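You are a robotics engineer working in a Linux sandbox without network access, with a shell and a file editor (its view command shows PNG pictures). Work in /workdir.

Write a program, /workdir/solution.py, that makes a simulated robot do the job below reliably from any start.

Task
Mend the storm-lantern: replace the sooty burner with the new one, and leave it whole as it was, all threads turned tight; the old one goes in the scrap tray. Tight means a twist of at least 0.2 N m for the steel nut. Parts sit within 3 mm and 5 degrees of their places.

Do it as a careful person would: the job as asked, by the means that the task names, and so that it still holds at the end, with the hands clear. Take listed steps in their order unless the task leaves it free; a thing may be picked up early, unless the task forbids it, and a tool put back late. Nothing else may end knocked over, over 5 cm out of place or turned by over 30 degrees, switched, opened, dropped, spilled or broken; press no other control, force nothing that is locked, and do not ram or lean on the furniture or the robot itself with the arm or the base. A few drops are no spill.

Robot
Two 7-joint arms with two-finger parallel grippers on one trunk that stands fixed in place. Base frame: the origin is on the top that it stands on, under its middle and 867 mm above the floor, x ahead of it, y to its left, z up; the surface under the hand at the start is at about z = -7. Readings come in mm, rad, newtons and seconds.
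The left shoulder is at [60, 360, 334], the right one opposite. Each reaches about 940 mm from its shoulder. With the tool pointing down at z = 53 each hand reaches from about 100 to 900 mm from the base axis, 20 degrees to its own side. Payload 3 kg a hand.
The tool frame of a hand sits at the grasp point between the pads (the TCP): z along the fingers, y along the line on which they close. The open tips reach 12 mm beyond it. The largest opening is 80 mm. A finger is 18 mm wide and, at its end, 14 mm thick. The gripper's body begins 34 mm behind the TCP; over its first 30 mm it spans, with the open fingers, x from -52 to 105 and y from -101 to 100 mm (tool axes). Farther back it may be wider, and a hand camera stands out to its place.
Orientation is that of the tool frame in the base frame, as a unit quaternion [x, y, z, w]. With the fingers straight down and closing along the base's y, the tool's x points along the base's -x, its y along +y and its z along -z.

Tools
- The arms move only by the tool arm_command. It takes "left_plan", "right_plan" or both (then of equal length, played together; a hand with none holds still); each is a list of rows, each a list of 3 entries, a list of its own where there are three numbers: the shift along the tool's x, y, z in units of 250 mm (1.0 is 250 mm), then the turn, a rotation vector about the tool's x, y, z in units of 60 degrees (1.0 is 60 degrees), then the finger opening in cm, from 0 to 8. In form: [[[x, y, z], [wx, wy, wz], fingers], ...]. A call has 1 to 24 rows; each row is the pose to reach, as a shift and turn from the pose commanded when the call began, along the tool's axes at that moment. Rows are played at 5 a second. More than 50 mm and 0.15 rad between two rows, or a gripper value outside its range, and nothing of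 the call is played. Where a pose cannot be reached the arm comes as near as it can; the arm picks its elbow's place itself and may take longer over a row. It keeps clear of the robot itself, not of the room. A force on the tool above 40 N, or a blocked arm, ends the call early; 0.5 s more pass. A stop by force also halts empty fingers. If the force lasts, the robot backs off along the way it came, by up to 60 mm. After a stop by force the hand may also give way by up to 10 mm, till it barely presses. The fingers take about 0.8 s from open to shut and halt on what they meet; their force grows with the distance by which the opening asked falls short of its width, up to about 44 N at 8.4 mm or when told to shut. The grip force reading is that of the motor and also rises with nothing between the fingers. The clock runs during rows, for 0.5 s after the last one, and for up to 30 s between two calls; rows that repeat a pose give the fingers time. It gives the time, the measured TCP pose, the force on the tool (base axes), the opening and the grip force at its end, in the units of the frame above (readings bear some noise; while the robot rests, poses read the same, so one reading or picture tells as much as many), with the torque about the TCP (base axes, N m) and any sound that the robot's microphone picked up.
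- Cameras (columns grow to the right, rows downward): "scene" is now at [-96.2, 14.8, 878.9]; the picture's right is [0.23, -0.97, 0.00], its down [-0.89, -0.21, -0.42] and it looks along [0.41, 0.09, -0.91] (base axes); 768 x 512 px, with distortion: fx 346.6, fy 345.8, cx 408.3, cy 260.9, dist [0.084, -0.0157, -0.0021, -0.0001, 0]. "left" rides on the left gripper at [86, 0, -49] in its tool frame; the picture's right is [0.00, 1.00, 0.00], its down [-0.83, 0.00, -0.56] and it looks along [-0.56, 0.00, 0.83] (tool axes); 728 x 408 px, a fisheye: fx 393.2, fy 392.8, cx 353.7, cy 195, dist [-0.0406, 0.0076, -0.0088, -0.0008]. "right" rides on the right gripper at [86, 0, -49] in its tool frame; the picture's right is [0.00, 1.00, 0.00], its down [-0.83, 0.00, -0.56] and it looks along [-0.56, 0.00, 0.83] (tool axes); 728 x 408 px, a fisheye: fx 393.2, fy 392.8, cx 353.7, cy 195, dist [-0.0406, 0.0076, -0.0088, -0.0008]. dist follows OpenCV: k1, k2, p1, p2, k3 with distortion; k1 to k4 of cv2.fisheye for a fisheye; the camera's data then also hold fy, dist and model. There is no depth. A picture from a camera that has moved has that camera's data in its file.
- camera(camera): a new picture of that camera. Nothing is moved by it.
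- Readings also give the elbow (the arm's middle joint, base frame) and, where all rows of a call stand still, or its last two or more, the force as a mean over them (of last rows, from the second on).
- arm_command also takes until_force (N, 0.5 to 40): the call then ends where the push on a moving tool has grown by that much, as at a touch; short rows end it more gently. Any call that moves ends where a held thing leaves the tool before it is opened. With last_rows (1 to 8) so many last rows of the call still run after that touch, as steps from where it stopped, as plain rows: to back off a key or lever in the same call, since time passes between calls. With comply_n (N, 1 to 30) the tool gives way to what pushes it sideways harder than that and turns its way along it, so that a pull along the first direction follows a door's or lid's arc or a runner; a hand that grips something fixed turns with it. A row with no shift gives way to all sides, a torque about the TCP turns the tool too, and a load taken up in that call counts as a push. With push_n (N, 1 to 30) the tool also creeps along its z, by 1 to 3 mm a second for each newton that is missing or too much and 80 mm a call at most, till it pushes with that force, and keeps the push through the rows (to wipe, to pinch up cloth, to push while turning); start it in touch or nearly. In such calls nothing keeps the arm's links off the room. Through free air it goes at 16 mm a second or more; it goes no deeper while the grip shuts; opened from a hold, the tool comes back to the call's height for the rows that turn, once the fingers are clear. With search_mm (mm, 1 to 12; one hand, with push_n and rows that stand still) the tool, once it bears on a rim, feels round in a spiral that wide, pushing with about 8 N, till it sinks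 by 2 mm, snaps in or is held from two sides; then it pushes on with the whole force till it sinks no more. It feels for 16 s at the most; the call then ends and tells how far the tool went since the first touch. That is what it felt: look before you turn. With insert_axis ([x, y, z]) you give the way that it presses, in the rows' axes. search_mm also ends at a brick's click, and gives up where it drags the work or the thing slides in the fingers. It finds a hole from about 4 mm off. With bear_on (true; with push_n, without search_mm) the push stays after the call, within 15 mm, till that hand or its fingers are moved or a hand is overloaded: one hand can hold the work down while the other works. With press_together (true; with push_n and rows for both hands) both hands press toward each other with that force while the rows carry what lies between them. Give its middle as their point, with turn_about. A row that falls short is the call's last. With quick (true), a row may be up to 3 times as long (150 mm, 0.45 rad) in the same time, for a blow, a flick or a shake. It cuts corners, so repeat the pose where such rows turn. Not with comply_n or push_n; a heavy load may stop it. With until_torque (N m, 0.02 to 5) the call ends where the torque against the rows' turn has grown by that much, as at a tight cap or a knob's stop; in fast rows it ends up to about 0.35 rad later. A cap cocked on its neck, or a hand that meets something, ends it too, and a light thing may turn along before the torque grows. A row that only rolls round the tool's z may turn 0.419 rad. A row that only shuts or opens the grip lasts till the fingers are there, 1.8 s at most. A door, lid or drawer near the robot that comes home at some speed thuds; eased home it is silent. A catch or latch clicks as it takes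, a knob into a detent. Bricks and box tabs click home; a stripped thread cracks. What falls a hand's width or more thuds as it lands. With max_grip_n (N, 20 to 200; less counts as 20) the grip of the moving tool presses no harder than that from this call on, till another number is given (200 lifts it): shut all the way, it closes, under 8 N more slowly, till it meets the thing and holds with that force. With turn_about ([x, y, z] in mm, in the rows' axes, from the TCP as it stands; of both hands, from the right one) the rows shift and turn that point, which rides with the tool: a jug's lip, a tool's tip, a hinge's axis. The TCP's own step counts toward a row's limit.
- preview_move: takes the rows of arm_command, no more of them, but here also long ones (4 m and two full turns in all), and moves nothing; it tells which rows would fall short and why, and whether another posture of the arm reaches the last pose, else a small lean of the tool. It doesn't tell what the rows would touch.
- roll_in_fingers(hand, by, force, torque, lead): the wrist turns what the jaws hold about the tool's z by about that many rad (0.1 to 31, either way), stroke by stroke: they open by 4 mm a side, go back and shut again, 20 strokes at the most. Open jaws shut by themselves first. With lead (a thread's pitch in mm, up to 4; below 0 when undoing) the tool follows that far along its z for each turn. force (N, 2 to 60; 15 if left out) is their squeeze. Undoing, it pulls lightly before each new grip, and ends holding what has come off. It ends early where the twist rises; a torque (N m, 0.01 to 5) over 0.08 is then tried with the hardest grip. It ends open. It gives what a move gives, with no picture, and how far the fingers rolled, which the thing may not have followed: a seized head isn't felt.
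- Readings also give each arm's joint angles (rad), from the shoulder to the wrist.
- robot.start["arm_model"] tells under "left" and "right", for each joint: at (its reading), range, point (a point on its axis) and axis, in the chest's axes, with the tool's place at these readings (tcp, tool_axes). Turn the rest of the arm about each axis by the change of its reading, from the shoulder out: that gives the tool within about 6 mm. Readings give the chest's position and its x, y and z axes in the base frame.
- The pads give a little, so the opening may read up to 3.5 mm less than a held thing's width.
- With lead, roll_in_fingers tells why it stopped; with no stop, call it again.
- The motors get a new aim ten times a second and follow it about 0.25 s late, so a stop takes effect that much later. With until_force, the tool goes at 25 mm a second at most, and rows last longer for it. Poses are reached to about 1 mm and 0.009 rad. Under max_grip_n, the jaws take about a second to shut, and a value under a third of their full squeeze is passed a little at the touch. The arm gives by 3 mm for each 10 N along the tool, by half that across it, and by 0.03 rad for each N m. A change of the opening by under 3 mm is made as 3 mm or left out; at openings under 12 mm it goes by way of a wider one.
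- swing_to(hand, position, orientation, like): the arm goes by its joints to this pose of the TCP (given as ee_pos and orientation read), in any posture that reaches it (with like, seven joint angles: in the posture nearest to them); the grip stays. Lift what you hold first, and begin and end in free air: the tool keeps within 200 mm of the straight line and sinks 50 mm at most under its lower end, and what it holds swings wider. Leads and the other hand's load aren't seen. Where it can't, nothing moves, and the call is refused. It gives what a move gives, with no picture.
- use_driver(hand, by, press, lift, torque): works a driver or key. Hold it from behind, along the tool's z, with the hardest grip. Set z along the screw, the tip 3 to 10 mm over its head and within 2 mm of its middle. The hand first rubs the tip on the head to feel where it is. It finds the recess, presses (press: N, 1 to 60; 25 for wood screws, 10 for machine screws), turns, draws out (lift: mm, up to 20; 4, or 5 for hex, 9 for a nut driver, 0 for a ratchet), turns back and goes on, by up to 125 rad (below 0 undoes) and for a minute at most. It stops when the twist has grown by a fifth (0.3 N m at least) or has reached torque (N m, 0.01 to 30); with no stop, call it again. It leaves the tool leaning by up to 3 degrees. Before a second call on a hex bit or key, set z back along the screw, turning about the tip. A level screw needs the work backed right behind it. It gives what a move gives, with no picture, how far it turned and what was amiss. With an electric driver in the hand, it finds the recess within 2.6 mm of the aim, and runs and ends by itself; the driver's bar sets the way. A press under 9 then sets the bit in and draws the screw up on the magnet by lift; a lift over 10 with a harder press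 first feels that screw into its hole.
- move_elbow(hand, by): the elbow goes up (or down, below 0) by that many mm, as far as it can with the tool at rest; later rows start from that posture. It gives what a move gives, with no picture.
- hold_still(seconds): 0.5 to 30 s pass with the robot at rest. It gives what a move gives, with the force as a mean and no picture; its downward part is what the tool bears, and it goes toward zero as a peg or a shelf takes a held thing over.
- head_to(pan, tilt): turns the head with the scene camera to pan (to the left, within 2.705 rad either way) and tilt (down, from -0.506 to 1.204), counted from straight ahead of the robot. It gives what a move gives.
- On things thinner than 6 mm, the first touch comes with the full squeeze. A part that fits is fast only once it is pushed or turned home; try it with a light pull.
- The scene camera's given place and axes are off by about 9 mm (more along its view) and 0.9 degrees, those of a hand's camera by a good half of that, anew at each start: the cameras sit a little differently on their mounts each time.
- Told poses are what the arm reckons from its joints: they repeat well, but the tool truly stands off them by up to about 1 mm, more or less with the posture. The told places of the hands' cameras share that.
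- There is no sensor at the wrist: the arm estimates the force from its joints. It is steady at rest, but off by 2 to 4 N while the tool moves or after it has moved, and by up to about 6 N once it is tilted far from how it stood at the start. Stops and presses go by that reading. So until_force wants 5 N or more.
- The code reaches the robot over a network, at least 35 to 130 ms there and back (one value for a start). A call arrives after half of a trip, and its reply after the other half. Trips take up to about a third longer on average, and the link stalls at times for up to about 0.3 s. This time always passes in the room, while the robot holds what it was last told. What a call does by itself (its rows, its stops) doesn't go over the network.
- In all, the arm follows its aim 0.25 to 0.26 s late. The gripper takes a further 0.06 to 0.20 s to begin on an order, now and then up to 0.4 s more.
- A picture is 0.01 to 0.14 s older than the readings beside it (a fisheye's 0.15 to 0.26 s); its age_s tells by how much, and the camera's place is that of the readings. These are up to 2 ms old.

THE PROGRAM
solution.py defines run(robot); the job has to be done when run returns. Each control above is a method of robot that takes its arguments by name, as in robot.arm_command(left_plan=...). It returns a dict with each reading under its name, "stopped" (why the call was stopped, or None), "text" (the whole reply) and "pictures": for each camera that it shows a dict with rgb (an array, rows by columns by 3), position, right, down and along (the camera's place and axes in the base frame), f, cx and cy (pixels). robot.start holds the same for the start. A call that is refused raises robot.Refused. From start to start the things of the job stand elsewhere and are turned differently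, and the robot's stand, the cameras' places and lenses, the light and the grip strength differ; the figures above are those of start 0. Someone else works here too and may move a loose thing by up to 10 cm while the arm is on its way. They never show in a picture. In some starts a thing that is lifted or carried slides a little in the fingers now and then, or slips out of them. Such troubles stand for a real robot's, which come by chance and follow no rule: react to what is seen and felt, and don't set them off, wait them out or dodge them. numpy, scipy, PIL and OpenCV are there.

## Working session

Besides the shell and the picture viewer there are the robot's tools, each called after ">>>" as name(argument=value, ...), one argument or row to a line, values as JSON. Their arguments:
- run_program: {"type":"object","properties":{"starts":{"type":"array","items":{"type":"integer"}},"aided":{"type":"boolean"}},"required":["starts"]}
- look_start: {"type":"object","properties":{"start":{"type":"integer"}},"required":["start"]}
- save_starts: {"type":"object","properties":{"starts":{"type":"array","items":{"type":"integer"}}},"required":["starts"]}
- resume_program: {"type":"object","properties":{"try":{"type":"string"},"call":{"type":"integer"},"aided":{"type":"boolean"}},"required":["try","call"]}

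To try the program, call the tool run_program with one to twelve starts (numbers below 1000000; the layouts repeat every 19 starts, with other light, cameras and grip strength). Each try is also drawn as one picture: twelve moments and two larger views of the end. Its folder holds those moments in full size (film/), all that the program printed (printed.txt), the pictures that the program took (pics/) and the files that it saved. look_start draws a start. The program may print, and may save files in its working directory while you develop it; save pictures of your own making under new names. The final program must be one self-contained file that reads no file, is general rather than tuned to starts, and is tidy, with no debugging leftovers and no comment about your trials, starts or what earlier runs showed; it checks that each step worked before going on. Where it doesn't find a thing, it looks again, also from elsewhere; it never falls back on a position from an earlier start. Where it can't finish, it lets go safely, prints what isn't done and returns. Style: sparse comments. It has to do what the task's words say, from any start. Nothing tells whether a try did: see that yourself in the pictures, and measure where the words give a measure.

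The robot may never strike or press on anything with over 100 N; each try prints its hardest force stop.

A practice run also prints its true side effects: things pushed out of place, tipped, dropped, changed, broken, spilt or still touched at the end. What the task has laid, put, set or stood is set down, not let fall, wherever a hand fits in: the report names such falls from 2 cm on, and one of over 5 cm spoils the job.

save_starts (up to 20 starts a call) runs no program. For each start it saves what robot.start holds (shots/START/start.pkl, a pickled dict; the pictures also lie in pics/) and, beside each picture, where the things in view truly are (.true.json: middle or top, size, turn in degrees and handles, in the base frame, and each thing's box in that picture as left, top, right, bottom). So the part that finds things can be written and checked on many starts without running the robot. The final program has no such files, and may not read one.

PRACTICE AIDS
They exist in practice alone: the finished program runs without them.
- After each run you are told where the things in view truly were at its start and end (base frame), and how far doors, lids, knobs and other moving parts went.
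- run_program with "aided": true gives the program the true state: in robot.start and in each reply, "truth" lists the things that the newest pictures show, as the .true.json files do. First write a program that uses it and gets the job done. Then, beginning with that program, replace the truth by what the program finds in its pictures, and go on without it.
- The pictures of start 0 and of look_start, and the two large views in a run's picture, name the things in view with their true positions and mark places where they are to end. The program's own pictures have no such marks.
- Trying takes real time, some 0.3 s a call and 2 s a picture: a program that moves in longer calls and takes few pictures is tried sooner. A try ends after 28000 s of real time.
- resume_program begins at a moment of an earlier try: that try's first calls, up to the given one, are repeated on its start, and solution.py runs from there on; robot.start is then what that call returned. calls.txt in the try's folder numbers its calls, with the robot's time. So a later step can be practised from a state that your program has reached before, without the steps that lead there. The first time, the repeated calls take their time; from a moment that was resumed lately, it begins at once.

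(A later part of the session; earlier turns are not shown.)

>>> run_program(
  starts=[69,70,71,72,73,74,75,76,77,78,79,87],
  aided=false,
)

```text
start 69: the program ran to its end; ended at 1429 s after 778 calls; force stops 0; side effects: none; picture: runs/024_start69/film.png
truly, at the start (base frame, mm): red lantern tank middle [237.0, -95.0, 96.0], turned -56.0 degrees; new burner middle [188.0, 38.0, 26.0], turned 54.0 degrees; glass chimney middle [237.0, -95.0, 107.0], turned -56.0 degrees; red lantern hood middle [237.0, -95.0, 176.0], turned -56.0 degrees; steel nut middle [206.0, -49.0, 176.0], turned -56.0 degrees; steel nut middle [267.0, -141.0, 176.0], turned -56.0 degrees; sooty burner middle [237.0, -95.0, 65.0], turned -56.0 degrees; scrap top [289.0, -254.0, 7.0], turned 78.0 degrees; nut cracker lever middle [680.0, -25.0, 201.0], turned to -75.0 degrees (shut -75.0, open 4.0); filter tap middle [677.0, -585.0, 182.0], turned to 0.0 degrees (shut 0.0, open 90.0); soda bottle middle [606.0, -252.0, 94.0], turned -80.0 degrees; mug middle [529.0, -517.0, 40.0], turned -60.0 degrees; pressing cup middle [646.0, 243.0, 196.0], slid to 82.0 (shut 0.0, open 82.0); soda maker head middle [790.0, -340.0, 320.0], turned to 80.0 degrees (shut 0.0, open 80.0); pecan middle [598.0, -127.0, 5.0], turned 0.0 degrees; nut cracker middle [627.0, -35.0, 32.0], turned -80.0 degrees
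truly, at the end (base frame, mm): red lantern tank middle [237.0, -98.0, 96.0], turned -58.0 degrees; new burner middle [238.0, -98.0, 65.0], turned -72.0 degrees; glass chimney middle [237.0, -99.0, 107.0], turned -151.0 degrees; red lantern hood middle [236.0, -99.0, 176.0], turned -58.0 degrees; steel nut middle [180.0, 20.0, 11.0], turned 175.0 degrees; steel nut middle [260.0, 220.0, 2.0], turned 33.0 degrees; sooty burner middle [287.0, -253.0, 30.0], turned -6.0 degrees; scrap top [288.0, -254.0, 7.0], turned 78.0 degrees; water jug middle [509.0, -707.0, 69.0], turned 70.0 degrees; wind-up lamp switch middle [662.0, -771.0, 127.0], turned to -11.0 degrees (shut -11.0, open 11.0); filter tap middle [677.0, -585.0, 182.0], turned to 0.0 degrees (shut 0.0, open 90.0)
truly, parts that move: nut cracker lever turns from -75 (shut) to 4 (open) degrees: -75 at the start, -75 to -75 on the way, -75 at the end; filter tap turns from 0 (shut) to 90 (open) degrees: 0 at the start, 0 to 0 on the way, 0 at the end; pressing cup slides from 0 (shut) to 82 (open) mm: 82 at the start, 82 to 82 on the way, 82 at the end; soda maker head turns from 0 (shut) to 80 (open) degrees: 80 at the start, 80 to 80 on the way, 80 at the end; wind-up lamp switch turns from -11 (shut) to 11 (open) degrees: -11 at the start, -11 to -11 on the way, -11 at the end

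start 70: the program ran to its end; ended at 1430 s after 881 calls; force stops 0; side effects: none; picture: runs/024_start70/film.png
truly, at the start (base frame, mm): red lantern tank middle [226.0, -2.0, 96.0], turned -88.0 degrees; new burner middle [170.0, 165.0, 26.0], turned 41.0 degrees; glass chimney middle [226.0, -2.0, 107.0], turned -88.0 degrees; red lantern hood middle [226.0, -2.0, 176.0], turned -88.0 degrees; steel nut middle [224.0, 53.0, 176.0], turned -88.0 degrees; steel nut middle [228.0, -57.0, 176.0], turned -88.0 degrees; sooty burner middle [226.0, -2.0, 65.0], turned -88.0 degrees; scrap top [270.0, -246.0, 7.0], turned -88.0 degrees; soda maker head middle [704.0, -265.0, 320.0], turned to 80.0 degrees (shut 0.0, open 80.0); nut cracker lever middle [648.0, 65.0, 201.0], turned to -75.0 degrees (shut -75.0, open 4.0); filter top middle [692.0, -485.0, 344.0], turned -89.0 degrees; filter tap middle [552.0, -487.0, 182.0], turned to 0.0 degrees (shut 0.0, open 90.0); gas button middle [759.0, -264.0, 329.0], slid to -0.0 (shut 0.0, open 5.0); pressing cup middle [661.0, 335.0, 196.0], slid to 82.0 (shut 0.0, open 82.0); filter crock middle [670.0, -485.0, 214.0], turned -89.0 degrees; soda maker middle [696.0, -265.0, 159.0], turned -89.0 degrees
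truly, at the end (base frame, mm): red lantern tank middle [223.0, -5.0, 96.0], turned -88.0 degrees; new burner middle [222.0, -5.0, 65.0], turned 61.0 degrees; glass chimney middle [222.0, -5.0, 107.0], turned 114.0 degrees; red lantern hood middle [222.0, -6.0, 176.0], turned -88.0 degrees; steel nut middle [221.0, 50.0, 176.0], turned -9.0 degrees; steel nut middle [225.0, -60.0, 176.0], turned -96.0 degrees; sooty burner middle [268.0, -245.0, 30.0], turned -112.0 degrees; scrap top [270.0, -244.0, 7.0], turned -88.0 degrees; wind-up lamp switch middle [506.0, -668.0, 127.0], turned to -11.0 degrees (shut -11.0, open 11.0); wind-up lamp middle [505.0, -698.0, 59.0], turned -89.0 degrees; filter tap middle [552.0, -487.0, 182.0], turned to 0.0 degrees (shut 0.0, open 90.0); lamp crank middle [507.0, -804.0, 43.0], turned to -0.0 degrees (shut 0.0, open 360.0); water jug middle [366.0, -579.0, 69.0], turned 61.0 degrees; coffee bean jar middle [461.0, 662.0, 44.0], turned -89.0 degrees; filter top middle [692.0, -485.0, 344.0], turned -89.0 degrees
truly, parts that move: soda maker head turns from 0 (shut) to 80 (open) degrees: 80 at the start, 80 to 80 on the way, 80 at the end; nut cracker lever turns from -75 (shut) to 4 (open) degrees: -75 at the start, -75 to -75 on the way, -75 at the end; filter tap turns from 0 (shut) to 90 (open) degrees: 0 at the start, 0 to 0 on the way, 0 at the end; gas button slides from 0 (shut) to 5 (open) mm: -0 at the start, -0 to -0 on the way, -0 at the end; pressing cup slides from 0 (shut) to 82 (open) mm: 82 at the start, 82 to 82 on the way, 82 at the end; wind-up lamp switch turns from -11 (shut) to 11 (open) degrees: -11 at the start, -11 to -11 on the way, -11 at the end; lamp crank turns from 0 (shut) to 360 (open) degrees: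 -0 at the start, -0 to -0 on the way, -0 at the end

start 71: the program ran to its end; ended at 1289 s after 736 calls; force stops 0; side effects: none; picture: runs/024_start71/film.png
truly, at the start (base frame, mm): red lantern tank middle [243.0, -84.0, 101.0], turned -82.0 degrees; new burner middle [266.0, 148.0, 31.0], turned -173.0 degrees; glass chimney middle [243.0, -84.0, 112.0], turned -82.0 degrees; red lantern hood middle [243.0, -84.0, 181.0], turned -82.0 degrees; steel nut middle [235.0, -30.0, 181.0], turned -82.0 degrees; steel nut middle [250.0, -139.0, 181.0], turned -82.0 degrees; sooty burner middle [243.0, -84.0, 70.0], turned -82.0 degrees; scrap top [256.0, -256.0, 12.0], turned -91.0 degrees; nut cracker lever middle [651.0, -53.0, 205.0], turned to -75.0 degrees (shut -75.0, open 4.0); filter tap middle [596.0, -610.0, 186.0], turned to 0.0 degrees (shut 0.0, open 90.0); pressing cup middle [643.0, 217.0, 201.0], slid to 82.0 (shut 0.0, open 82.0); soda maker head middle [731.0, -377.0, 325.0], turned to 80.0 degrees (shut 0.0, open 80.0); filter top middle [735.0, -598.0, 349.0], turned -85.0 degrees; mug middle [454.0, -529.0, 45.0], turned -65.0 degrees; filter crock middle [712.0, -600.0, 219.0], turned -85.0 degrees; soda bottle middle [556.0, -272.0, 99.0], turned -85.0 degrees
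truly, at the end (base frame, mm): red lantern tank middle [238.0, -83.0, 101.0], turned -89.0 degrees; new burner middle [238.0, -83.0, 70.0], turned -82.0 degrees; glass chimney middle [238.0, -82.0, 112.0], turned -87.0 degrees; red lantern hood middle [238.0, -84.0, 181.0], turned -90.0 degrees; steel nut middle [237.0, -28.0, 181.0], turned -31.0 degrees; steel nut middle [238.0, -138.0, 181.0], turned 76.0 degrees; sooty burner middle [257.0, -255.0, 35.0], turned -115.0 degrees; scrap top [256.0, -255.0, 12.0], turned -91.0 degrees; wind-up lamp switch middle [562.0, -794.0, 132.0], turned to -11.0 degrees (shut -11.0, open 11.0); filter tap middle [596.0, -610.0, 186.0], turned to 0.0 degrees (shut 0.0, open 90.0); water jug middle [416.0, -716.0, 74.0], turned 65.0 degrees; filter top middle [735.0, -598.0, 349.0], turned -85.0 degrees; wind-up lamp middle [564.0, -824.0, 64.0], turned -85.0 degrees
truly, parts that move: nut cracker lever turns from -75 (shut) to 4 (open) degrees: -75 at the start, -75 to -75 on the way, -75 at the end; filter tap turns from 0 (shut) to 90 (open) degrees: 0 at the start, 0 to 0 on the way, 0 at the end; pressing cup slides from 0 (shut) to 82 (open) mm: 82 at the start, 82 to 82 on the way, 82 at the end; soda maker head turns from 0 (shut) to 80 (open) degrees: 80 at the start, 80 to 80 on the way, 80 at the end; gas button slides from 0 (shut) to 5 (open) mm: -0 at the start, -0 to -0 on the way, -0 at the end; wind-up lamp switch turns from -11 (shut) to 11 (open) degrees: -11 at the start, -11 to -11 on the way, -11 at the end

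start 72: the program ran to its end; ended at 183 s after 85 calls; force stops 0; side effects: none; picture: runs/024_start72/film.png
truly, at the start (base frame, mm): red lantern tank middle [230.0, 151.0, 92.0], turned -105.0 degrees; new burner middle [366.0, 363.0, 6.0], turned 18.0 degrees; glass chimney middle [230.0, 151.0, 103.0], turned -105.0 degrees; red lantern hood middle [230.0, 151.0, 172.0], turned -105.0 degrees; steel nut middle [244.0, 205.0, 172.0], turned -105.0 degrees; steel nut middle [216.0, 98.0, 172.0], turned -105.0 degrees; sooty burner middle [230.0, 151.0, 61.0], turned -105.0 degrees; scrap top [270.0, -164.0, 3.0], turned -89.0 degrees; soda maker head middle [716.0, -193.0, 316.0], turned to 80.0 degrees (shut 0.0, open 80.0); nut cracker lever middle [680.0, 139.0, 196.0], turned to -75.0 degrees (shut -75.0, open 4.0); soda bottle middle [557.0, -65.0, 90.0], turned -93.0 degrees; gas button middle [771.0, -195.0, 325.0], slid to -0.0 (shut 0.0, open 5.0); pressing cup middle [709.0, 408.0, 192.0], slid to 82.0 (shut 0.0, open 82.0); orange half middle [459.0, 480.0, 21.0], turned -93.0 degrees; orange half middle [522.0, 439.0, 21.0], turned -93.0 degrees; orange half middle [525.0, 514.0, 21.0], turned -93.0 degrees
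truly, at the end (base frame, mm): red lantern tank middle [230.0, 151.0, 92.0], turned -105.0 degrees; new burner middle [366.0, 363.0, 6.0], turned 18.0 degrees; glass chimney middle [230.0, 151.0, 103.0], turned -105.0 degrees; red lantern hood middle [230.0, 151.0, 172.0], turned -105.0 degrees; steel nut middle [244.0, 205.0, 172.0], turned -105.0 degrees; steel nut middle [216.0, 98.0, 172.0], turned -105.0 degrees; sooty burner middle [230.0, 151.0, 61.0], turned -105.0 degrees; scrap top [270.0, -164.0, 3.0], turned -89.0 degrees; wind-up lamp switch middle [494.0, -583.0, 123.0], turned to -11.0 degrees (shut -11.0, open 11.0); wind-up lamp middle [492.0, -613.0, 55.0], turned -93.0 degrees; lamp crank middle [487.0, -719.0, 39.0], turned to -0.0 degrees (shut 0.0, open 360.0); filter tap middle [551.0, -405.0, 177.0], turned to 0.0 degrees (shut 0.0, open 90.0); kitchen scale tare button middle [612.0, -693.0, 9.0], slid to -0.0 (shut 0.0, open 2.0); filter crock middle [668.0, -411.0, 210.0], turned -93.0 degrees; filter top middle [691.0, -412.0, 340.0], turned -93.0 degrees; kitchen scale middle [700.0, -642.0, -1.0], turned -93.0 degrees
truly, parts that move: soda maker head turns from 0 (shut) to 80 (open) degrees: 80 at the start, 80 to 80 on the way, 80 at the end; nut cracker lever turns from -75 (shut) to 4 (open) degrees: -75 at the start, -75 to -75 on the way, -75 at the end; gas button slides from 0 (shut) to 5 (open) mm: -0 at the start, -0 to -0 on the way, -0 at the end; pressing cup slides from 0 (shut) to 82 (open) mm: 82 at the start, 82 to 82 on the way, 82 at the end; wind-up lamp switch turns from -11 (shut) to 11 (open) degrees: -11 at the start, -11 to -11 on the way, -11 at the end; filter tap turns from 0 (shut) to 90 (open) degrees: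 0 at the start, 0 to 0 on the way, 0 at the end; lamp crank turns from 0 (shut) to 360 (open) degrees: -0 at the start, -0 to -0 on the way, -0 at the end; kitchen scale tare button slides from 0 (shut) to 2 (open) mm: -0 at the start, -0 to -0 on the way, -0 at the end
Traceback (most recent call last):
  File "solution.py", line 1651, in new
    out = old(self, *a, **k)
  File "solution.py", line 1021, in locate
    views = views or self.survey(shift)
                     ~~~~~~~~~~~^^^^^^^
  File "solution.py", line 985, in survey
    self.travel(arm, hand_pose((344 + 50 * abs(shift), y * arm.sign + 70 * shift, 390), 25 * shift, 30))
    ~~~~~~~~~~~^^^^^^^^^^^^^^^^^^^^^^^^^^^^^^^^^^^^^^^^^^^^^^^^^^^^^^^^^^^^^^^^^^^^^^^^^^^^^^^^^^^^^^^^^
  File "solution.py", line 949, in travel
    far = self.cross(arm, goal)
  File "solution.py", line 963, in cross
    things, blocks = self.obstacles(), laden(carry(arm.load.pose, arm.load.cloud)) if arm.load else HAND
                     ~~~~~~~~~~~~~~^^
  File "solution.py", line 911, in obstacles
    clouds = [thing.points for thing in self.scene if thing not in but and thing.base not in self.arms]
              ^^^^^^^^^^^^
  File "solution.py", line 201, in points
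    return carry(self.world, self.cloud)
                 ^^^^^^^^^^
  File "solution.py", line 171, in world
    return world_of(self.base) @ self.pose
           ~~~~~~~~~~~~~~~~~~~~^~~~~~~~~~~
ValueError: matmul: Input operand 1 does not have enough dimensions (has 0, gufunc core with signature (n?,k),(k,m?)->(n?,m?) requires 1)

During handling of the above exception, another exception occurred:

Traceback (most recent call last):
  File "solution.py", line 1654, in new
    try: after(self, out, *a, **k)
         ~~~~~^^^^^^^^^^^^^^^^^^^^
  File "solution.py", line 1670, in <lambda>
    wrap_method(Handler, 'locate', lambda j, o, t, *a: say(' located #%d' % STATE['n'], 'LOST' * t.lost, err(t), 's%.2f' % match([STATE['view']], t, [t] + j.others(t)) if t.pose is not None else ''))
                                                                                        ~~~~~~~^~~~~~~~
TypeError: can't multiply sequence by non-int of type 'numpy.bool'

start 73: the program ran to its end; ended at 2091 s after 1253 calls; force stops 0; side effects: none; picture: runs/024_start73/film.png
truly, at the start (base frame, mm): red lantern tank middle [293.0, 372.0, 98.0], turned -96.0 degrees; new burner middle [438.0, 532.0, 19.0], turned -75.0 degrees; glass chimney middle [293.0, 372.0, 109.0], turned -96.0 degrees; red lantern hood middle [293.0, 372.0, 178.0], turned -96.0 degrees; steel nut middle [299.0, 427.0, 178.0], turned -96.0 degrees; steel nut middle [287.0, 317.0, 178.0], turned -96.0 degrees; sooty burner middle [293.0, 372.0, 67.0], turned -96.0 degrees; scrap top [302.0, 125.0, 9.0], turned -96.0 degrees; soda maker head middle [699.0, -4.0, 322.0], turned to 80.0 degrees (shut 0.0, open 80.0); gas button middle [753.0, -12.0, 330.0], slid to -0.0 (shut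 0.0, open 5.0); filter top middle [651.0, -220.0, 346.0], turned -99.0 degrees; filter tap middle [513.0, -199.0, 183.0], turned to 0.0 degrees (shut 0.0, open 90.0); nut cracker lever middle [697.0, 330.0, 202.0], turned to -75.0 degrees (shut -75.0, open 4.0); filter crock middle [629.0, -216.0, 216.0], turned -99.0 degrees; pressing cup middle [753.0, 594.0, 197.0], slid to 82.0 (shut 0.0, open 82.0); burner stand middle [349.0, 567.0, 12.0], turned -96.0 degrees
truly, at the end (base frame, mm): red lantern tank middle [294.0, 373.0, 98.0], turned -98.0 degrees; new burner middle [294.0, 373.0, 67.0], turned -130.0 degrees; glass chimney middle [295.0, 373.0, 109.0], turned -106.0 degrees; red lantern hood middle [294.0, 373.0, 178.0], turned -99.0 degrees; steel nut middle [301.0, 428.0, 178.0], turned -159.0 degrees; steel nut middle [287.0, 319.0, 178.0], turned -153.0 degrees; sooty burner middle [302.0, 123.0, 32.0], turned -82.0 degrees; scrap top [302.0, 124.0, 9.0], turned -96.0 degrees; coffee caddy middle [468.0, 880.0, 38.0], turned -99.0 degrees
truly, parts that move: soda maker head turns from 0 (shut) to 80 (open) degrees: 80 at the start, 80 to 80 on the way, 80 at the end; gas button slides from 0 (shut) to 5 (open) mm: -0 at the start, -0 to -0 on the way, -0 at the end; filter tap turns from 0 (shut) to 90 (open) degrees: 0 at the start, 0 to 0 on the way, 0 at the end; nut cracker lever turns from -75 (shut) to 4 (open) degrees: -75 at the start, -75 to -75 on the way, -75 at the end; pressing cup slides from 0 (shut) to 82 (open) mm: 82 at the start, 82 to 82 on the way, 82 at the end; wind-up lamp switch turns from -11 (shut) to 11 (open) degrees: -11 at the start, -11 to -11 on the way, -11 at the end; lamp crank turns from 0 (shut) to 360 (open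) degrees: -0 at the start, -0 to -0 on the way, -0 at the end; kitchen scale tare button slides from 0 (shut) to 2 (open) mm: -0 at the start, -0 to -0 on the way, -0 at the end

start 74: the program ran to its end; ended at 1403 s after 860 calls; force stops 0; side effects: none; picture: runs/024_start74/film.png
truly, at the start (base frame, mm): red lantern tank middle [250.0, 7.0, 93.0], turned -67.0 degrees; new burner middle [220.0, 317.0, 23.0], turned 8.0 degrees; glass chimney middle [250.0, 7.0, 104.0], turned -67.0 degrees; red lantern hood middle [250.0, 7.0, 173.0], turned -67.0 degrees; steel nut middle [228.0, 58.0, 173.0], turned -67.0 degrees; steel nut middle [271.0, -43.0, 173.0], turned -67.0 degrees; sooty burner middle [250.0, 7.0, 62.0], turned -67.0 degrees; scrap top [323.0, -217.0, 4.0], turned -81.0 degrees; nut cracker lever middle [639.0, 138.0, 198.0], turned to -75.0 degrees (shut -75.0, open 4.0); soda maker head middle [740.0, -180.0, 317.0], turned to 80.0 degrees (shut 0.0, open 80.0); filter tap middle [621.0, -422.0, 179.0], turned to 0.0 degrees (shut 0.0, open 90.0); filter top middle [759.0, -400.0, 341.0], turned -81.0 degrees; gas button middle [795.0, -172.0, 326.0], slid to -0.0 (shut 0.0, open 5.0); pressing cup middle [613.0, 407.0, 193.0], slid to 82.0 (shut 0.0, open 82.0); filter crock middle [737.0, -404.0, 211.0], turned -81.0 degrees; mug middle [474.0, -350.0, 37.0], turned -61.0 degrees
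truly, at the end (base frame, mm): red lantern tank middle [251.0, 8.0, 93.0], turned -69.0 degrees; new burner middle [251.0, 9.0, 62.0], turned 139.0 degrees; glass chimney middle [251.0, 8.0, 104.0], turned 17.0 degrees; red lantern hood middle [252.0, 8.0, 173.0], turned -69.0 degrees; steel nut middle [231.0, 59.0, 173.0], turned 57.0 degrees; steel nut middle [271.0, -43.0, 173.0], turned -53.0 degrees; sooty burner middle [324.0, -218.0, 27.0], turned -165.0 degrees; scrap top [323.0, -217.0, 4.0], turned -81.0 degrees; coffee bean jar middle [370.0, 703.0, 41.0], turned -81.0 degrees; wind-up lamp switch middle [600.0, -607.0, 124.0], turned to -11.0 degrees (shut -11.0, open 11.0)
truly, parts that move: nut cracker lever turns from -75 (shut) to 4 (open) degrees: -75 at the start, -75 to -75 on the way, -75 at the end; soda maker head turns from 0 (shut) to 80 (open) degrees: 80 at the start, 80 to 80 on the way, 80 at the end; filter tap turns from 0 (shut) to 90 (open) degrees: 0 at the start, 0 to 0 on the way, 0 at the end; gas button slides from 0 (shut) to 5 (open) mm: -0 at the start, -0 to -0 on the way, -0 at the end; pressing cup slides from 0 (shut) to 82 (open) mm: 82 at the start, 82 to 82 on the way, 82 at the end; wind-up lamp switch turns from -11 (shut) to 11 (open) degrees: -11 at the start, -11 to -11 on the way, -11 at the end

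start 75: the program ran to its end; ended at 1125 s after 538 calls; force stops 0; side effects: filter top broken; spilled 10 ml or g; something was spilt; picture: runs/024_start75/film.png
truly, at the start (base frame, mm): red lantern tank middle [249.0, 109.0, 96.0], turned -90.0 degrees; new burner middle [279.0, 414.0, 26.0], turned -107.0 degrees; glass chimney middle [249.0, 109.0, 107.0], turned -90.0 degrees; red lantern hood middle [249.0, 109.0, 176.0], turned -90.0 degrees; steel nut middle [249.0, 164.0, 176.0], turned -90.0 degrees; steel nut middle [249.0, 54.0, 176.0], turned -90.0 degrees; sooty burner middle [249.0, 109.0, 65.0], turned -90.0 degrees; scrap top [273.0, -91.0, 7.0], turned -93.0 degrees; soda maker head middle [707.0, -104.0, 320.0], turned to 80.0 degrees (shut 0.0, open 80.0); gas button middle [762.0, -107.0, 329.0], slid to -0.0 (shut 0.0, open 5.0); filter top middle [680.0, -323.0, 344.0], turned -93.0 degrees; soda maker middle [699.0, -103.0, 159.0], turned -93.0 degrees; soda bottle middle [548.0, 24.0, 94.0], turned -93.0 degrees; nut cracker lever middle [672.0, 228.0, 201.0], turned to -75.0 degrees (shut -75.0, open 4.0); filter crock middle [658.0, -322.0, 214.0], turned -93.0 degrees; filter tap middle [541.0, -316.0, 182.0], turned to 0.0 degrees (shut 0.0, open 90.0)
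truly, at the end (base frame, mm): red lantern tank middle [249.0, 108.0, 96.0], turned -88.0 degrees; new burner middle [184.0, 205.0, 20.0], turned -150.0 degrees; glass chimney middle [380.0, 100.0, 49.0], turned 138.0 degrees; red lantern hood middle [401.0, 400.0, 16.0], turned 30.0 degrees; steel nut middle [361.0, 265.0, 2.0], turned 39.0 degrees; steel nut middle [401.0, 280.0, 2.0], turned 74.0 degrees; sooty burner middle [272.0, -91.0, 30.0], turned -118.0 degrees; scrap top [273.0, -91.0, 7.0], turned -93.0 degrees; coffee caddy middle [390.0, 753.0, 37.0], turned -93.0 degrees; wind-up lamp switch middle [482.0, -493.0, 127.0], turned to -11.0 degrees (shut -11.0, open 11.0); lamp crank middle [474.0, -629.0, 44.0], turned to -0.0 degrees (shut 0.0, open 360.0); coffee bean jar middle [525.0, 837.0, 44.0], turned -93.0 degrees
truly, parts that move: soda maker head turns from 0 (shut) to 80 (open) degrees: 80 at the start, 79.8 to 80 on the way, 79.8 at the end; gas button slides from 0 (shut) to 5 (open) mm: -0 at the start, -0 to -0 on the way, -0 at the end; nut cracker lever turns from -75 (shut) to 4 (open) degrees: -75 at the start, -75 to -75 on the way, -75 at the end; filter tap turns from 0 (shut) to 90 (open) degrees: 0 at the start, 0 to 0 on the way, 0 at the end; pressing cup slides from 0 (shut) to 82 (open) mm: 82 at the start, 82 to 82 on the way, 82 at the end; wind-up lamp switch turns from -11 (shut) to 11 (open) degrees: -11 at the start, -11 to -11 on the way, -11 at the end; lamp crank turns from 0 (shut) to 360 (open) degrees: -0 at the start, -0 to -0 on the way, -0 at the end; kitchen scale tare button slides from 0 (shut) to 2 (open) mm: -0 at the start, -0 to -0 on the way, -0 at the end

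start 76: the program ran to its end; ended at 1286 s after 806 calls; force stops 0; side effects: none; picture: runs/024_start76/film.png
truly, at the start (base frame, mm): red lantern tank middle [242.0, 142.0, 100.0], turned -102.0 degrees; new burner middle [333.0, 411.0, 30.0], turned -168.0 degrees; glass chimney middle [242.0, 142.0, 111.0], turned -102.0 degrees; red lantern hood middle [242.0, 142.0, 180.0], turned -102.0 degrees; steel nut middle [253.0, 196.0, 180.0], turned -102.0 degrees; steel nut middle [230.0, 88.0, 180.0], turned -102.0 degrees; sooty burner middle [242.0, 142.0, 69.0], turned -102.0 degrees; scrap top [226.0, -105.0, 11.0], turned -102.0 degrees; soda maker head middle [711.0, -162.0, 324.0], turned to 80.0 degrees (shut 0.0, open 80.0); nut cracker lever middle [696.0, 171.0, 204.0], turned to -75.0 degrees (shut -75.0, open 4.0); pressing cup middle [742.0, 438.0, 200.0], slid to 82.0 (shut 0.0, open 82.0); orange half middle [496.0, 526.0, 29.0], turned -96.0 degrees; soda bottle middle [560.0, -25.0, 98.0], turned -96.0 degrees; orange half middle [557.0, 481.0, 29.0], turned -96.0 degrees; orange half middle [565.0, 556.0, 29.0], turned -96.0 degrees; round serving board middle [540.0, 521.0, 4.0], turned -96.0 degrees
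truly, at the end (base frame, mm): red lantern tank middle [243.0, 142.0, 100.0], turned -108.0 degrees; new burner middle [243.0, 141.0, 69.0], turned 77.0 degrees; glass chimney middle [244.0, 142.0, 111.0], turned -111.0 degrees; red lantern hood middle [244.0, 142.0, 180.0], turned -109.0 degrees; steel nut middle [261.0, 194.0, 180.0], turned -40.0 degrees; steel nut middle [226.0, 90.0, 180.0], turned -91.0 degrees; sooty burner middle [217.0, -105.0, 32.0], turned -120.0 degrees; scrap top [225.0, -105.0, 11.0], turned -102.0 degrees; wind-up lamp switch middle [463.0, -537.0, 131.0], turned to -11.0 degrees (shut -11.0, open 11.0); lamp crank middle [448.0, -673.0, 47.0], turned to -0.0 degrees (shut 0.0, open 360.0); coffee caddy middle [445.0, 712.0, 41.0], turned -96.0 degrees
truly, parts that move: soda maker head turns from 0 (shut) to 80 (open) degrees: 80 at the start, 80 to 80 on the way, 80 at the end; nut cracker lever turns from -75 (shut) to 4 (open) degrees: -75 at the start, -75 to -75 on the way, -75 at the end; pressing cup slides from 0 (shut) to 82 (open) mm: 82 at the start, 82 to 82 on the way, 82 at the end; wind-up lamp switch turns from -11 (shut) to 11 (open) degrees: -11 at the start, -11 to -11 on the way, -11 at the end; lamp crank turns from 0 (shut) to 360 (open) degrees: -0 at the start, -0 to -0 on the way, -0 at the end; filter tap turns from 0 (shut) to 90 (open) degrees: 0 at the start, 0 to 0 on the way, 0 at the end

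start 77: the program ran to its end; ended at 1265 s after 779 calls; force stops 0; side effects: none; picture: runs/024_start77/film.png
truly, at the start (base frame, mm): red lantern tank middle [248.0, -30.0, 96.0], turned -102.0 degrees; new burner middle [302.0, 185.0, 26.0], turned -39.0 degrees; glass chimney middle [248.0, -30.0, 107.0], turned -102.0 degrees; red lantern hood middle [248.0, -30.0, 176.0], turned -102.0 degrees; steel nut middle [259.0, 24.0, 176.0], turned -102.0 degrees; steel nut middle [237.0, -84.0, 176.0], turned -102.0 degrees; sooty burner middle [248.0, -30.0, 65.0], turned -102.0 degrees; scrap top [240.0, -207.0, 7.0], turned -110.0 degrees; nut cracker lever middle [660.0, 17.0, 200.0], turned to -75.0 degrees (shut -75.0, open 4.0); filter tap middle [615.0, -541.0, 181.0], turned to 0.0 degrees (shut 0.0, open 90.0); pressing cup middle [647.0, 287.0, 195.0], slid to 82.0 (shut 0.0, open 82.0); soda maker head middle [746.0, -306.0, 320.0], turned to 80.0 degrees (shut 0.0, open 80.0); filter top middle [754.0, -526.0, 344.0], turned -84.0 degrees; mug middle [472.0, -463.0, 40.0], turned -64.0 degrees; tumbler middle [601.0, 151.0, 36.0], turned -84.0 degrees; gas button middle [801.0, -300.0, 328.0], slid to -0.0 (shut 0.0, open 5.0)
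truly, at the end (base frame, mm): red lantern tank middle [252.0, -25.0, 96.0], turned -108.0 degrees; new burner middle [253.0, -25.0, 65.0], turned -8.0 degrees; glass chimney middle [253.0, -25.0, 107.0], turned 88.0 degrees; red lantern hood middle [252.0, -26.0, 176.0], turned -108.0 degrees; steel nut middle [269.0, 27.0, 176.0], turned -128.0 degrees; steel nut middle [235.0, -78.0, 176.0], turned -93.0 degrees; sooty burner middle [241.0, -208.0, 30.0], turned -135.0 degrees; scrap top [240.0, -208.0, 7.0], turned -110.0 degrees; wind-up lamp switch middle [585.0, -725.0, 127.0], turned to -11.0 degrees (shut -11.0, open 11.0); water jug middle [438.0, -650.0, 69.0], turned 66.0 degrees; filter tap middle [615.0, -541.0, 181.0], turned to 0.0 degrees (shut 0.0, open 90.0)
truly, parts that move: nut cracker lever turns from -75 (shut) to 4 (open) degrees: -75 at the start, -75 to -75 on the way, -75 at the end; filter tap turns from 0 (shut) to 90 (open) degrees: 0 at the start, 0 to 0 on the way, 0 at the end; pressing cup slides from 0 (shut) to 82 (open) mm: 82 at the start, 82 to 82 on the way, 82 at the end; soda maker head turns from 0 (shut) to 80 (open) degrees: 80 at the start, 80 to 80 on the way, 80 at the end; gas button slides from 0 (shut) to 5 (open) mm: -0 at the start, -0 to -0 on the way, -0 at the end; wind-up lamp switch turns from -11 (shut) to 11 (open) degrees: -11 at the start, -11 to -11 on the way, -11 at the end

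start 78: the program ran to its end; ended at 1519 s after 865 calls; force stops 0; side effects: none; picture: runs/024_start78/film.png
truly, at the start (base frame, mm): red lantern tank middle [234.0, -165.0, 100.0], turned -130.0 degrees; new burner middle [218.0, 16.0, 31.0], turned 145.0 degrees; glass chimney middle [234.0, -165.0, 112.0], turned -130.0 degrees; red lantern hood middle [234.0, -165.0, 180.0], turned -130.0 degrees; steel nut middle [270.0, -123.0, 180.0], turned -130.0 degrees; steel nut middle [199.0, -208.0, 180.0], turned -130.0 degrees; sooty burner middle [234.0, -165.0, 70.0], turned -130.0 degrees; scrap top [276.0, -361.0, 12.0], turned -88.0 degrees; nut cracker lever middle [675.0, 0.0, 205.0], turned to -75.0 degrees (shut -75.0, open 4.0); soda maker head middle [751.0, -326.0, 325.0], turned to 80.0 degrees (shut 0.0, open 80.0); soda bottle middle [577.0, -218.0, 99.0], turned -86.0 degrees; pressing cup middle [671.0, 270.0, 200.0], slid to 82.0 (shut 0.0, open 82.0); nut cracker middle [621.0, -5.0, 36.0], turned -86.0 degrees; filter tap middle [613.0, -557.0, 186.0], turned to 0.0 degrees (shut 0.0, open 90.0); pecan middle [628.0, -89.0, 9.0], turned -6.0 degrees; pecan middle [583.0, -93.0, 9.0], turned -6.0 degrees
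truly, at the end (base frame, mm): red lantern tank middle [238.0, -168.0, 100.0], turned -133.0 degrees; new burner middle [239.0, -168.0, 70.0], turned 61.0 degrees; glass chimney middle [239.0, -170.0, 112.0], turned -166.0 degrees; red lantern hood middle [239.0, -168.0, 180.0], turned -133.0 degrees; steel nut middle [276.0, -128.0, 180.0], turned -109.0 degrees; steel nut middle [201.0, -209.0, 180.0], turned -15.0 degrees; sooty burner middle [277.0, -362.0, 35.0], turned 175.0 degrees; scrap top [277.0, -362.0, 12.0], turned -88.0 degrees; wind-up lamp switch middle [578.0, -740.0, 132.0], turned to -11.0 degrees (shut -11.0, open 11.0); water jug middle [432.0, -660.0, 74.0], turned 64.0 degrees; filter tap middle [613.0, -557.0, 186.0], turned to 0.0 degrees (shut 0.0, open 90.0); wind-up lamp middle [579.0, -770.0, 64.0], turned -86.0 degrees
truly, parts that move: nut cracker lever turns from -75 (shut) to 4 (open) degrees: -75 at the start, -75 to -75 on the way, -75 at the end; soda maker head turns from 0 (shut) to 80 (open) degrees: 80 at the start, 80 to 80 on the way, 80 at the end; pressing cup slides from 0 (shut) to 82 (open) mm: 82 at the start, 82 to 82 on the way, 82 at the end; filter tap turns from 0 (shut) to 90 (open) degrees: 0 at the start, 0 to 0 on the way, 0 at the end; wind-up lamp switch turns from -11 (shut) to 11 (open) degrees: -11 at the start, -11 to -11 on the way, -11 at the end

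start 79: the program ran to its end; ended at 1474 s after 929 calls; force stops 0; side effects: none; picture: runs/024_start79/film.png
truly, at the start (base frame, mm): red lantern tank middle [273.0, 106.0, 97.0], turned -105.0 degrees; new burner middle [243.0, 343.0, 28.0], turned -178.0 degrees; glass chimney middle [273.0, 106.0, 109.0], turned -105.0 degrees; red lantern hood middle [273.0, 106.0, 177.0], turned -105.0 degrees; steel nut middle [287.0, 159.0, 177.0], turned -105.0 degrees; steel nut middle [259.0, 53.0, 177.0], turned -105.0 degrees; sooty burner middle [273.0, 106.0, 66.0], turned -105.0 degrees; scrap top [289.0, -153.0, 9.0], turned -94.0 degrees; pressing cup middle [703.0, 398.0, 197.0], slid to 82.0 (shut 0.0, open 82.0); soda maker head middle [710.0, -203.0, 322.0], turned to 80.0 degrees (shut 0.0, open 80.0); gas button middle [765.0, -205.0, 330.0], slid to -0.0 (shut 0.0, open 5.0); nut cracker lever middle [674.0, 129.0, 202.0], turned to -75.0 degrees (shut -75.0, open 4.0); soda bottle middle [551.0, -75.0, 96.0], turned -93.0 degrees; orange half middle [516.0, 429.0, 26.0], turned -93.0 degrees; orange half middle [452.0, 470.0, 26.0], turned -93.0 degrees; orange half middle [519.0, 505.0, 26.0], turned -93.0 degrees
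truly, at the end (base frame, mm): red lantern tank middle [269.0, 111.0, 97.0], turned -113.0 degrees; new burner middle [269.0, 110.0, 66.0], turned 44.0 degrees; glass chimney middle [269.0, 111.0, 109.0], turned -43.0 degrees; red lantern hood middle [269.0, 110.0, 177.0], turned -113.0 degrees; steel nut middle [290.0, 161.0, 177.0], turned 52.0 degrees; steel nut middle [247.0, 60.0, 177.0], turned -54.0 degrees; sooty burner middle [284.0, -152.0, 29.0], turned -106.0 degrees; scrap top [288.0, -153.0, 9.0], turned -94.0 degrees; wind-up lamp switch middle [488.0, -593.0, 128.0], turned to -11.0 degrees (shut -11.0, open 11.0); lamp crank middle [481.0, -729.0, 45.0], turned to -0.0 degrees (shut 0.0, open 360.0); coffee caddy middle [389.0, 653.0, 38.0], turned -93.0 degrees; wind-up lamp middle [486.0, -623.0, 61.0], turned -93.0 degrees; coffee bean jar middle [523.0, 737.0, 46.0], turned -93.0 degrees
truly, parts that move: pressing cup slides from 0 (shut) to 82 (open) mm: 82 at the start, 82 to 82 on the way, 82 at the end; soda maker head turns from 0 (shut) to 80 (open) degrees: 80 at the start, 80 to 80 on the way, 80 at the end; gas button slides from 0 (shut) to 5 (open) mm: -0 at the start, -0 to -0 on the way, -0 at the end; nut cracker lever turns from -75 (shut) to 4 (open) degrees: -75 at the start, -75 to -75 on the way, -75 at the end; wind-up lamp switch turns from -11 (shut) to 11 (open) degrees: -11 at the start, -11 to -11 on the way, -11 at the end; filter tap turns from 0 (shut) to 90 (open) degrees: 0 at the start, 0 to 0 on the way, 0 at the end; lamp crank turns from 0 (shut) to 360 (open) degrees: -0 at the start, -0 to -0 on the way, -0 at the end

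start 87: the program ran to its end; ended at 1328 s after 750 calls; force stops 0; side effects: none; picture: runs/024_start87/film.png
truly, at the start (base frame, mm): red lantern tank middle [260.0, 55.0, 100.0], turned -79.0 degrees; new burner middle [367.0, 315.0, 14.0], turned -12.0 degrees; glass chimney middle [260.0, 55.0, 111.0], turned -79.0 degrees; red lantern hood middle [260.0, 55.0, 180.0], turned -79.0 degrees; steel nut middle [250.0, 109.0, 180.0], turned -79.0 degrees; steel nut middle [271.0, 1.0, 180.0], turned -79.0 degrees; sooty burner middle [260.0, 55.0, 69.0], turned -79.0 degrees; scrap top [309.0, -89.0, 11.0], turned -84.0 degrees; filter top middle [753.0, -300.0, 348.0], turned -82.0 degrees; soda maker head middle [738.0, -80.0, 324.0], turned to 80.0 degrees (shut 0.0, open 80.0); gas button middle [792.0, -73.0, 332.0], slid to -0.0 (shut 0.0, open 5.0); filter tap middle [615.0, -320.0, 185.0], turned to 0.0 degrees (shut 0.0, open 90.0); filter crock middle [731.0, -304.0, 218.0], turned -82.0 degrees; nut cracker lever middle [642.0, 239.0, 204.0], turned to -75.0 degrees (shut -75.0, open 4.0); filter stand middle [761.0, -299.0, 71.0], turned -82.0 degrees; pressing cup middle [621.0, 509.0, 200.0], slid to 82.0 (shut 0.0, open 82.0)
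truly, at the end (base frame, mm): red lantern tank middle [261.0, 53.0, 100.0], turned -78.0 degrees; new burner middle [223.0, -58.0, 28.0], turned -136.0 degrees; glass chimney middle [400.0, 60.0, 53.0], turned -108.0 degrees; red lantern hood middle [280.0, 260.0, 29.0], turned -30.0 degrees; steel nut middle [420.0, -121.0, 6.0], turned -40.0 degrees; steel nut middle [360.0, 339.0, 6.0], turned 112.0 degrees; sooty burner middle [313.0, -86.0, 32.0], turned 134.0 degrees; scrap top [310.0, -89.0, 11.0], turned -84.0 degrees; coffee bean jar middle [382.0, 809.0, 48.0], turned -82.0 degrees; pressing cup middle [621.0, 509.0, 200.0], slid to 82.0 (shut 0.0, open 82.0); coffee caddy middle [266.0, 702.0, 41.0], turned -82.0 degrees
truly, parts that move: soda maker head turns from 0 (shut) to 80 (open) degrees: 80 at the start, 80 to 80 on the way, 80 at the end; gas button slides from 0 (shut) to 5 (open) mm: -0 at the start, -0 to -0 on the way, -0 at the end; filter tap turns from 0 (shut) to 90 (open) degrees: 0 at the start, 0 to 0 on the way, 0 at the end; nut cracker lever turns from -75 (shut) to 4 (open) degrees: -75 at the start, -75 to -75 on the way, -75 at the end; pressing cup slides from 0 (shut) to 82 (open) mm: 82 at the start, 82 to 82 on the way, 82 at the end; wind-up lamp switch turns from -11 (shut) to 11 (open) degrees: -11 at the start, -11 to -11 on the way, -11 at the end; lamp crank turns from 0 (shut) to 360 (open) degrees: -0 at the start, -0 to -0 on the way, -0 at the end
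```

```bash
cd /workdir; cat dev/sm.sh pl.sh dev/ctx.sh; for s in 69 70 71 72 73 74 75 76 77 78 79 87; do echo "== $s: $(grep -c 'Trying' runs/024_start$s/log.txt)"; grep -E 'Trying|Stopped|Error|socket' runs/024_start$s/log.txt | cut -c1-110 | uniq -c | head -14; done
```

```text
#!/bin/bash
cd /workdir
for d in runs/$1_start*; do r=${d#runs/}; echo "== $r"; ./pl.sh $r ${2:-170} | grep -E 'Trying|Stopped|leant|blocked|preview|review #|thud|Traceback|Error|REFUSED|sound|out of its' | uniq | head -${3:-14}; done
#!/bin/sh
grep -v '^ *$' runs/$1/log.txt | sed "s/'hardest press[^']*',* *//; s/'stops so far[^']*',* *//; s/'stopped in row [0-9]* ([a-z]* hand): the force on the tool changed by.*/TOUCH/; s/stopped in row//" | grep -v '\[\]$' | sed 's/  */ /g; s/\[ /[/g; s/ \]/]/g' | cut -c1-${2:-210}
#!/bin/bash
cd /workdir; ./pl.sh $1 ${5:-200} | awk -v p="$2" -v b=$3 -v e=$4 '$0 ~ p && !f {f=NR} {a[NR]=$0} END {for(i=f-b;i<=f+e;i++) print a[i]}'
== 69: 1
      1 Trying again: the nut left the fingers
      1 Stopped: it went wrong too often. Not done: put a nut on and run it down; put a nut on and run it down; tighte
== 70: 2
      1 Trying again: the nut left the fingers
      1 Trying again: the chimney left the fingers
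== 71: 1
      1 Trying again: the nut is not where it was
== 72: 0
      1 ValueError: matmul: Input operand 1 does not have enough dimensions (has 0, gufunc core with signature (n?,k),
== 73: 2
      1 Trying again: the hand met something
      1 Trying again: the arm cannot get there
== 74: 1
      1 Trying again: the hand met something
== 75: 21
      1 Trying again: the nut left the fingers
      1 Trying again: the new burner left the fingers
     19 Trying again: no hand can get at the new burner
      1 Stopped: it went wrong too often. Not done: fit the new burner; fit the chimney; fit the hood; put a nut on an
== 76: 0
== 77: 0
== 78: 16
      2 Trying again: the arm would have to twist
      8 Trying again: a pose was out of reach
      2 Trying again: the arm would have to twist
      1 Trying again: stopped in row 5 (left hand): the held thing left the tool; the commanded pose is now the measur
      1 Trying again: the chimney left the fingers
      1 Trying again: the nut is not where it was
      1 Trying again: the nut left the fingers
== 79: 5
      1 Trying again: a pose was out of reach
      4 Trying again: the arm would have to twist
== 87: 0
      1 Stopped: it went wrong too often. Not done: fit the new burner; fit the chimney; fit the hood; put a nut on an
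```

```bash
cd /workdir && ./pl.sh 024_start75 170 | grep -v -E '  turn|watch.*nut.*rel|grip.*nut' | sed -n 1,75p
```

```text
 6.1 DONE #2 draw_back [] real 5
 12.3 swing r [0.5 -0.5 -1.2 1.9 -0.5 1.5 0.1] [379 -770 450] 
 21.8 swing l [0.5 -0.5 -1.2 1.9 -0.4 1.5 0.1] [379 769 450] 
 27.3 swing r [-0.2 -0.5 -0.1 2.3 -0.2 1.8 -0.2] [344 -480 419] 
 31.0 find #21 4 s0.63 lantern at [249.2 108.5 97.2] y90.2 t0
 47.8 swing r [1.1 -0.1 0.1 2.2 0. 1.1 -0.9] [248 108 350] 
 48.9 find #27 1 s0.60 lantern at [249.2 108.1 96.3] y89.9 t0
 48.9 located #27 lantern at [249.2 108.1 96.3] y89.9 t0 s0.60
 84.3 swing r [0.5 -0.5 -1.2 1.9 -0.4 1.5 0.1] [379 -769 450] 
 94.9 swing l [1. -0.5 -0.1 2.7 -0.1 0.9 -1.8] [278 69 282] 
 109.4 swing l [0.8 -0.5 0.1 2.7 0.1 0.9 1.2] [278 69 283] 
 110.5 calibrated [93.6 -4.5 -57.1] [-27. -26.9 87.2] [86.6 3. -42.4] [-27. -27.1 86.9] lantern at [248.9 109.3 95.5] y90.2 t0
 110.5 find #66 4 s0.70 new burner at [279.1 414.7 25.1] y0.0 t0
 110.5 find #66 4 s0.79 scrap tray at [273.2 -91.7 15.9] y87.1 t0
 137.9 swing l [0.5 -0.5 -1.2 1.9 -0.4 1.4 0.1] [380 770 449] 
 151.1 find #73 1 s0.68 new burner at [278.9 415.7 24.6] y0.0 t0
 151.1 located #73 new burner at [278.9 415.7 24.6] y0.0 t0 s0.68
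 165.4 swing r [0.5 -0.5 -1.2 1.9 -0.5 1.5 0.1] [379 -770 450] 
 173.4 swing l [1.2 -0.5 -0.2 2.5 0.2 0.8 -0.8] [284 -29 370] 
 175.5 find #83 1 s0.68 scrap tray at [272.9 -92.2 14.5] y87.1 t0
 175.5 located #83 scrap tray at [272.9 -92.2 14.5] y87.1 t0 s0.68
 175.5 find #83 4 s0.52 burner stand at [296. 353.6 9.5] y0.0 t0
 175.5 DONE #83 get_bearings [] real 358
 175.5 DONE #83 allot [] real 427
 203.8 swing l [0.5 -0.5 -1.2 1.9 -0.4 1.4 0.1] [379 769 449] 
 218.4 watch #91 r new burner at [279.2 414.8 25.3] y0.0 t0 s0.53
 225.2 grip #96 r [279.2 415. 22.5] off [-0. 0.2 0.2] yaw 54 lean 10 w 34.0 gf 27.6 f [-0.3 -0.7 1.1] elb 364 new burner at [279.2 414.8 25.3] y0.0 t0
 239.9 swing r [0.8 0.8 0.6 1.3 -0.4 1.4 -2.8] [300 299 231] 
 241.3 swing r [1. 0.7 0.3 1.3 -0.1 1.3 -2.9] [300 299 232] 
 243.2 watch #106 r new burner at [300. 298.6 96.2] y-120.1 t0 s0.45 rel [-3. -0.1 -11.8]
 249.6 #108 right [300.7 301. 22.4] f [0.7, 0.9, -0.4] [TOUCH
 252.2 watch #111 r new burner at [300.7 301.4 26.1] y-120.1 t0 s0.44
 252.2 DONE #111 prepare [] real 513
 267.3 swing r [1.2 0.1 0. 2.1 -0. 0.9 1.8] [249 164 249] 
 408.4 #195 right [378.2 279.5 225.2] f [0.7, 0.2, -0.3] ['heard: thud', ' 15 (right hand): the held thing left the tool; the commanded pose is now the measured one']
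Trying again: the nut left the fingers
 418.8 swing r [0.9 0.6 0.3 1.2 -0.1 1.4 1.2] [377 279 383] 
 419.9 find #203 1 s0.75 nut at [360.3 265.6 1.] y-0.0 t0
 426.2 swing r [1. 0.5 0.2 1.5 -0.1 1.1 0.1] [359 265 270] 
 428.2 find #209 1 s0.66 nut at [360.3 265.2 1.] y0.0 t0
 428.2 located #209 nut at [360.3 265.2 1.] y0.0 t0 s0.66
 428.2 DONE #209 unscrew ['nut'] real 770
 488.5 swing r [0.4 -0.2 0.8 2.5 0.2 0.8 1.6] [249 54 251] 
 490.3 swing r [1. -0.2 0.2 2.5 0. 0.8 1.8] [249 55 251] 
 545.3 swing r [0.2 -0.3 0.9 2.5 0.3 0.9 1.6] [250 54 254] 
 547.5 swing r [0.9 -0.2 0.2 2.5 0. 0.8 1.8] [250 53 254] 
 596.3 #303 right [401.4 281. 8.] f [0.1, 0.7, -1.3] [TOUCH
 599.0 watch #306 r nut at [400.3 280.7 1.3] y-149.9 t0 s0.67
 599.0 DONE #306 unscrew ['nut'] real 1040
 611.9 swing r [0.5 -0.5 -1.2 1.9 -0.4 1.5 0.1] [379 -769 449] 
 619.0 swing l [1.1 -0.7 -0.2 2.9 -0.2 0.9 -0.5] [249 109 258] 
 620.2 watch #316 l lantern at [248.8 108.9 95.5] y92.5 t0 s0.75 | hood at [248.8 108.9 175.8] y92.5 t0 s0.71 rel [0.1 0. 168.]
 621.9 watch #318 l lantern at [248.9 108.8 95.5] y92.5 t0 s0.70 | hood at [248.8 108.7 175.8] y92.5 t0 s0.62 rel [-0. 0.1 168.]
 629.2 grip #323 l [249.1 109.2 170.9] off [0.3 0.5 0.1] yaw -87 lean 0 w 65.1 gf 27.7 f [1. 0.3 -0.5] elb 655 hood at [248.8 108.7 175.8] y92.5 t0
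 642.4 watch #330 l hood at [401.3 400.7 81.3] y-156.8 t0 s0.65 rel [-1. 0. 4.2]
 648.5 #332 left [400. 399.4 15.1] f [0.6, 0.3, -0.6] [TOUCH
 651.1 watch #335 l hood at [401. 400.4 15.6] y-150.4 t0 s0.75
 651.1 DONE #335 remove ['hood'] real 1107
 659.2 swing l [0.5 -0.5 -1.2 1.9 -0.4 1.5 0.1] [379 769 450] 
 668.6 swing r [1.2 -0.1 -0. 2.2 -0. 1.1 -1.2] [249 109 359] 
 670.5 watch #345 r lantern at [249. 108.5 95.6] y92.4 t0 s0.57 | chimney at [248.6 108.9 106.9] y92.4 t0 s0.56 rel [0.4 0.4 150.]
 672.9 watch #347 r lantern at [248.9 108.8 95.6] y92.3 t0 s0.53 | chimney at [248.4 109.1 106.9] y92.3 t0 s0.51 rel [0.4 0.5 150.]
 681.6 grip #352 r [247.6 108.9 153.5] off [-0.8 -0.2 0.6] yaw 134 lean 0 w 55.9 gf 17.3 f [0.8 0.4 0.3] elb 632 chimney at [248.4 109.1 106.9] y92.3 t0
 695.9 watch #359 r chimney at [378.6 100.2 119.3] y-0.1 t0 s0.62 rel [1.1 -0. -0.1]
 704.7 #361 right [380.8 100.2 95.4] f [0.0, -0.8, 0.0] [TOUCH
 707.6 watch #364 r chimney at [379.5 100.2 49.9] y0.0 t0 s0.64
 707.6 DONE #364 remove ['chimney'] real 1191
 707.6 DONE #364 remove ['nut', 0] real 1191
 707.6 DONE #364 remove ['nut', 0] real 1191
 719.5 swing r [0.5 -0.5 -1.2 1.9 -0.5 1.5 0.1] [380 -770 450] 
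 727.2 swing l [1.1 -0.8 -0.2 2.7 -0.1 1.2 -1.1] [248 108 339] 
 728.9 watch #373 l lantern at [249. 108.4 95.5] y92.3 t0 s0.77 | sooty burner at [248.9 108.3 64.8] y92.3 t0 s0.56 rel [-0.1 0.1 71.]
 731.0 watch #375 l lantern at [248.9 108.8 95.5] y92.5 t0 s0.72 | sooty burner at [248.8 108.7 64.7] y92.5 t0 s0.64 rel [-0.1 0.1 71.]
 736.4 grip #378 l [248.9 108.9 73.6] off [0.1 0.2 -0.1] yaw -123 lean 0 w 32.9 gf 27.1 f [2.3 -0.1 0.6] elb 649 sooty burner at [248.8 108.7 64.7] y92.5 t0
 751.7 watch #386 l scrap tray at [271.6 -90.6 14.9] y86.1 t0 s0.59 | sooty burner at [272.9 -92.3 100.3] y-152.8 t0 s0.72 rel [-0.4 -0.1 -0.1]
```

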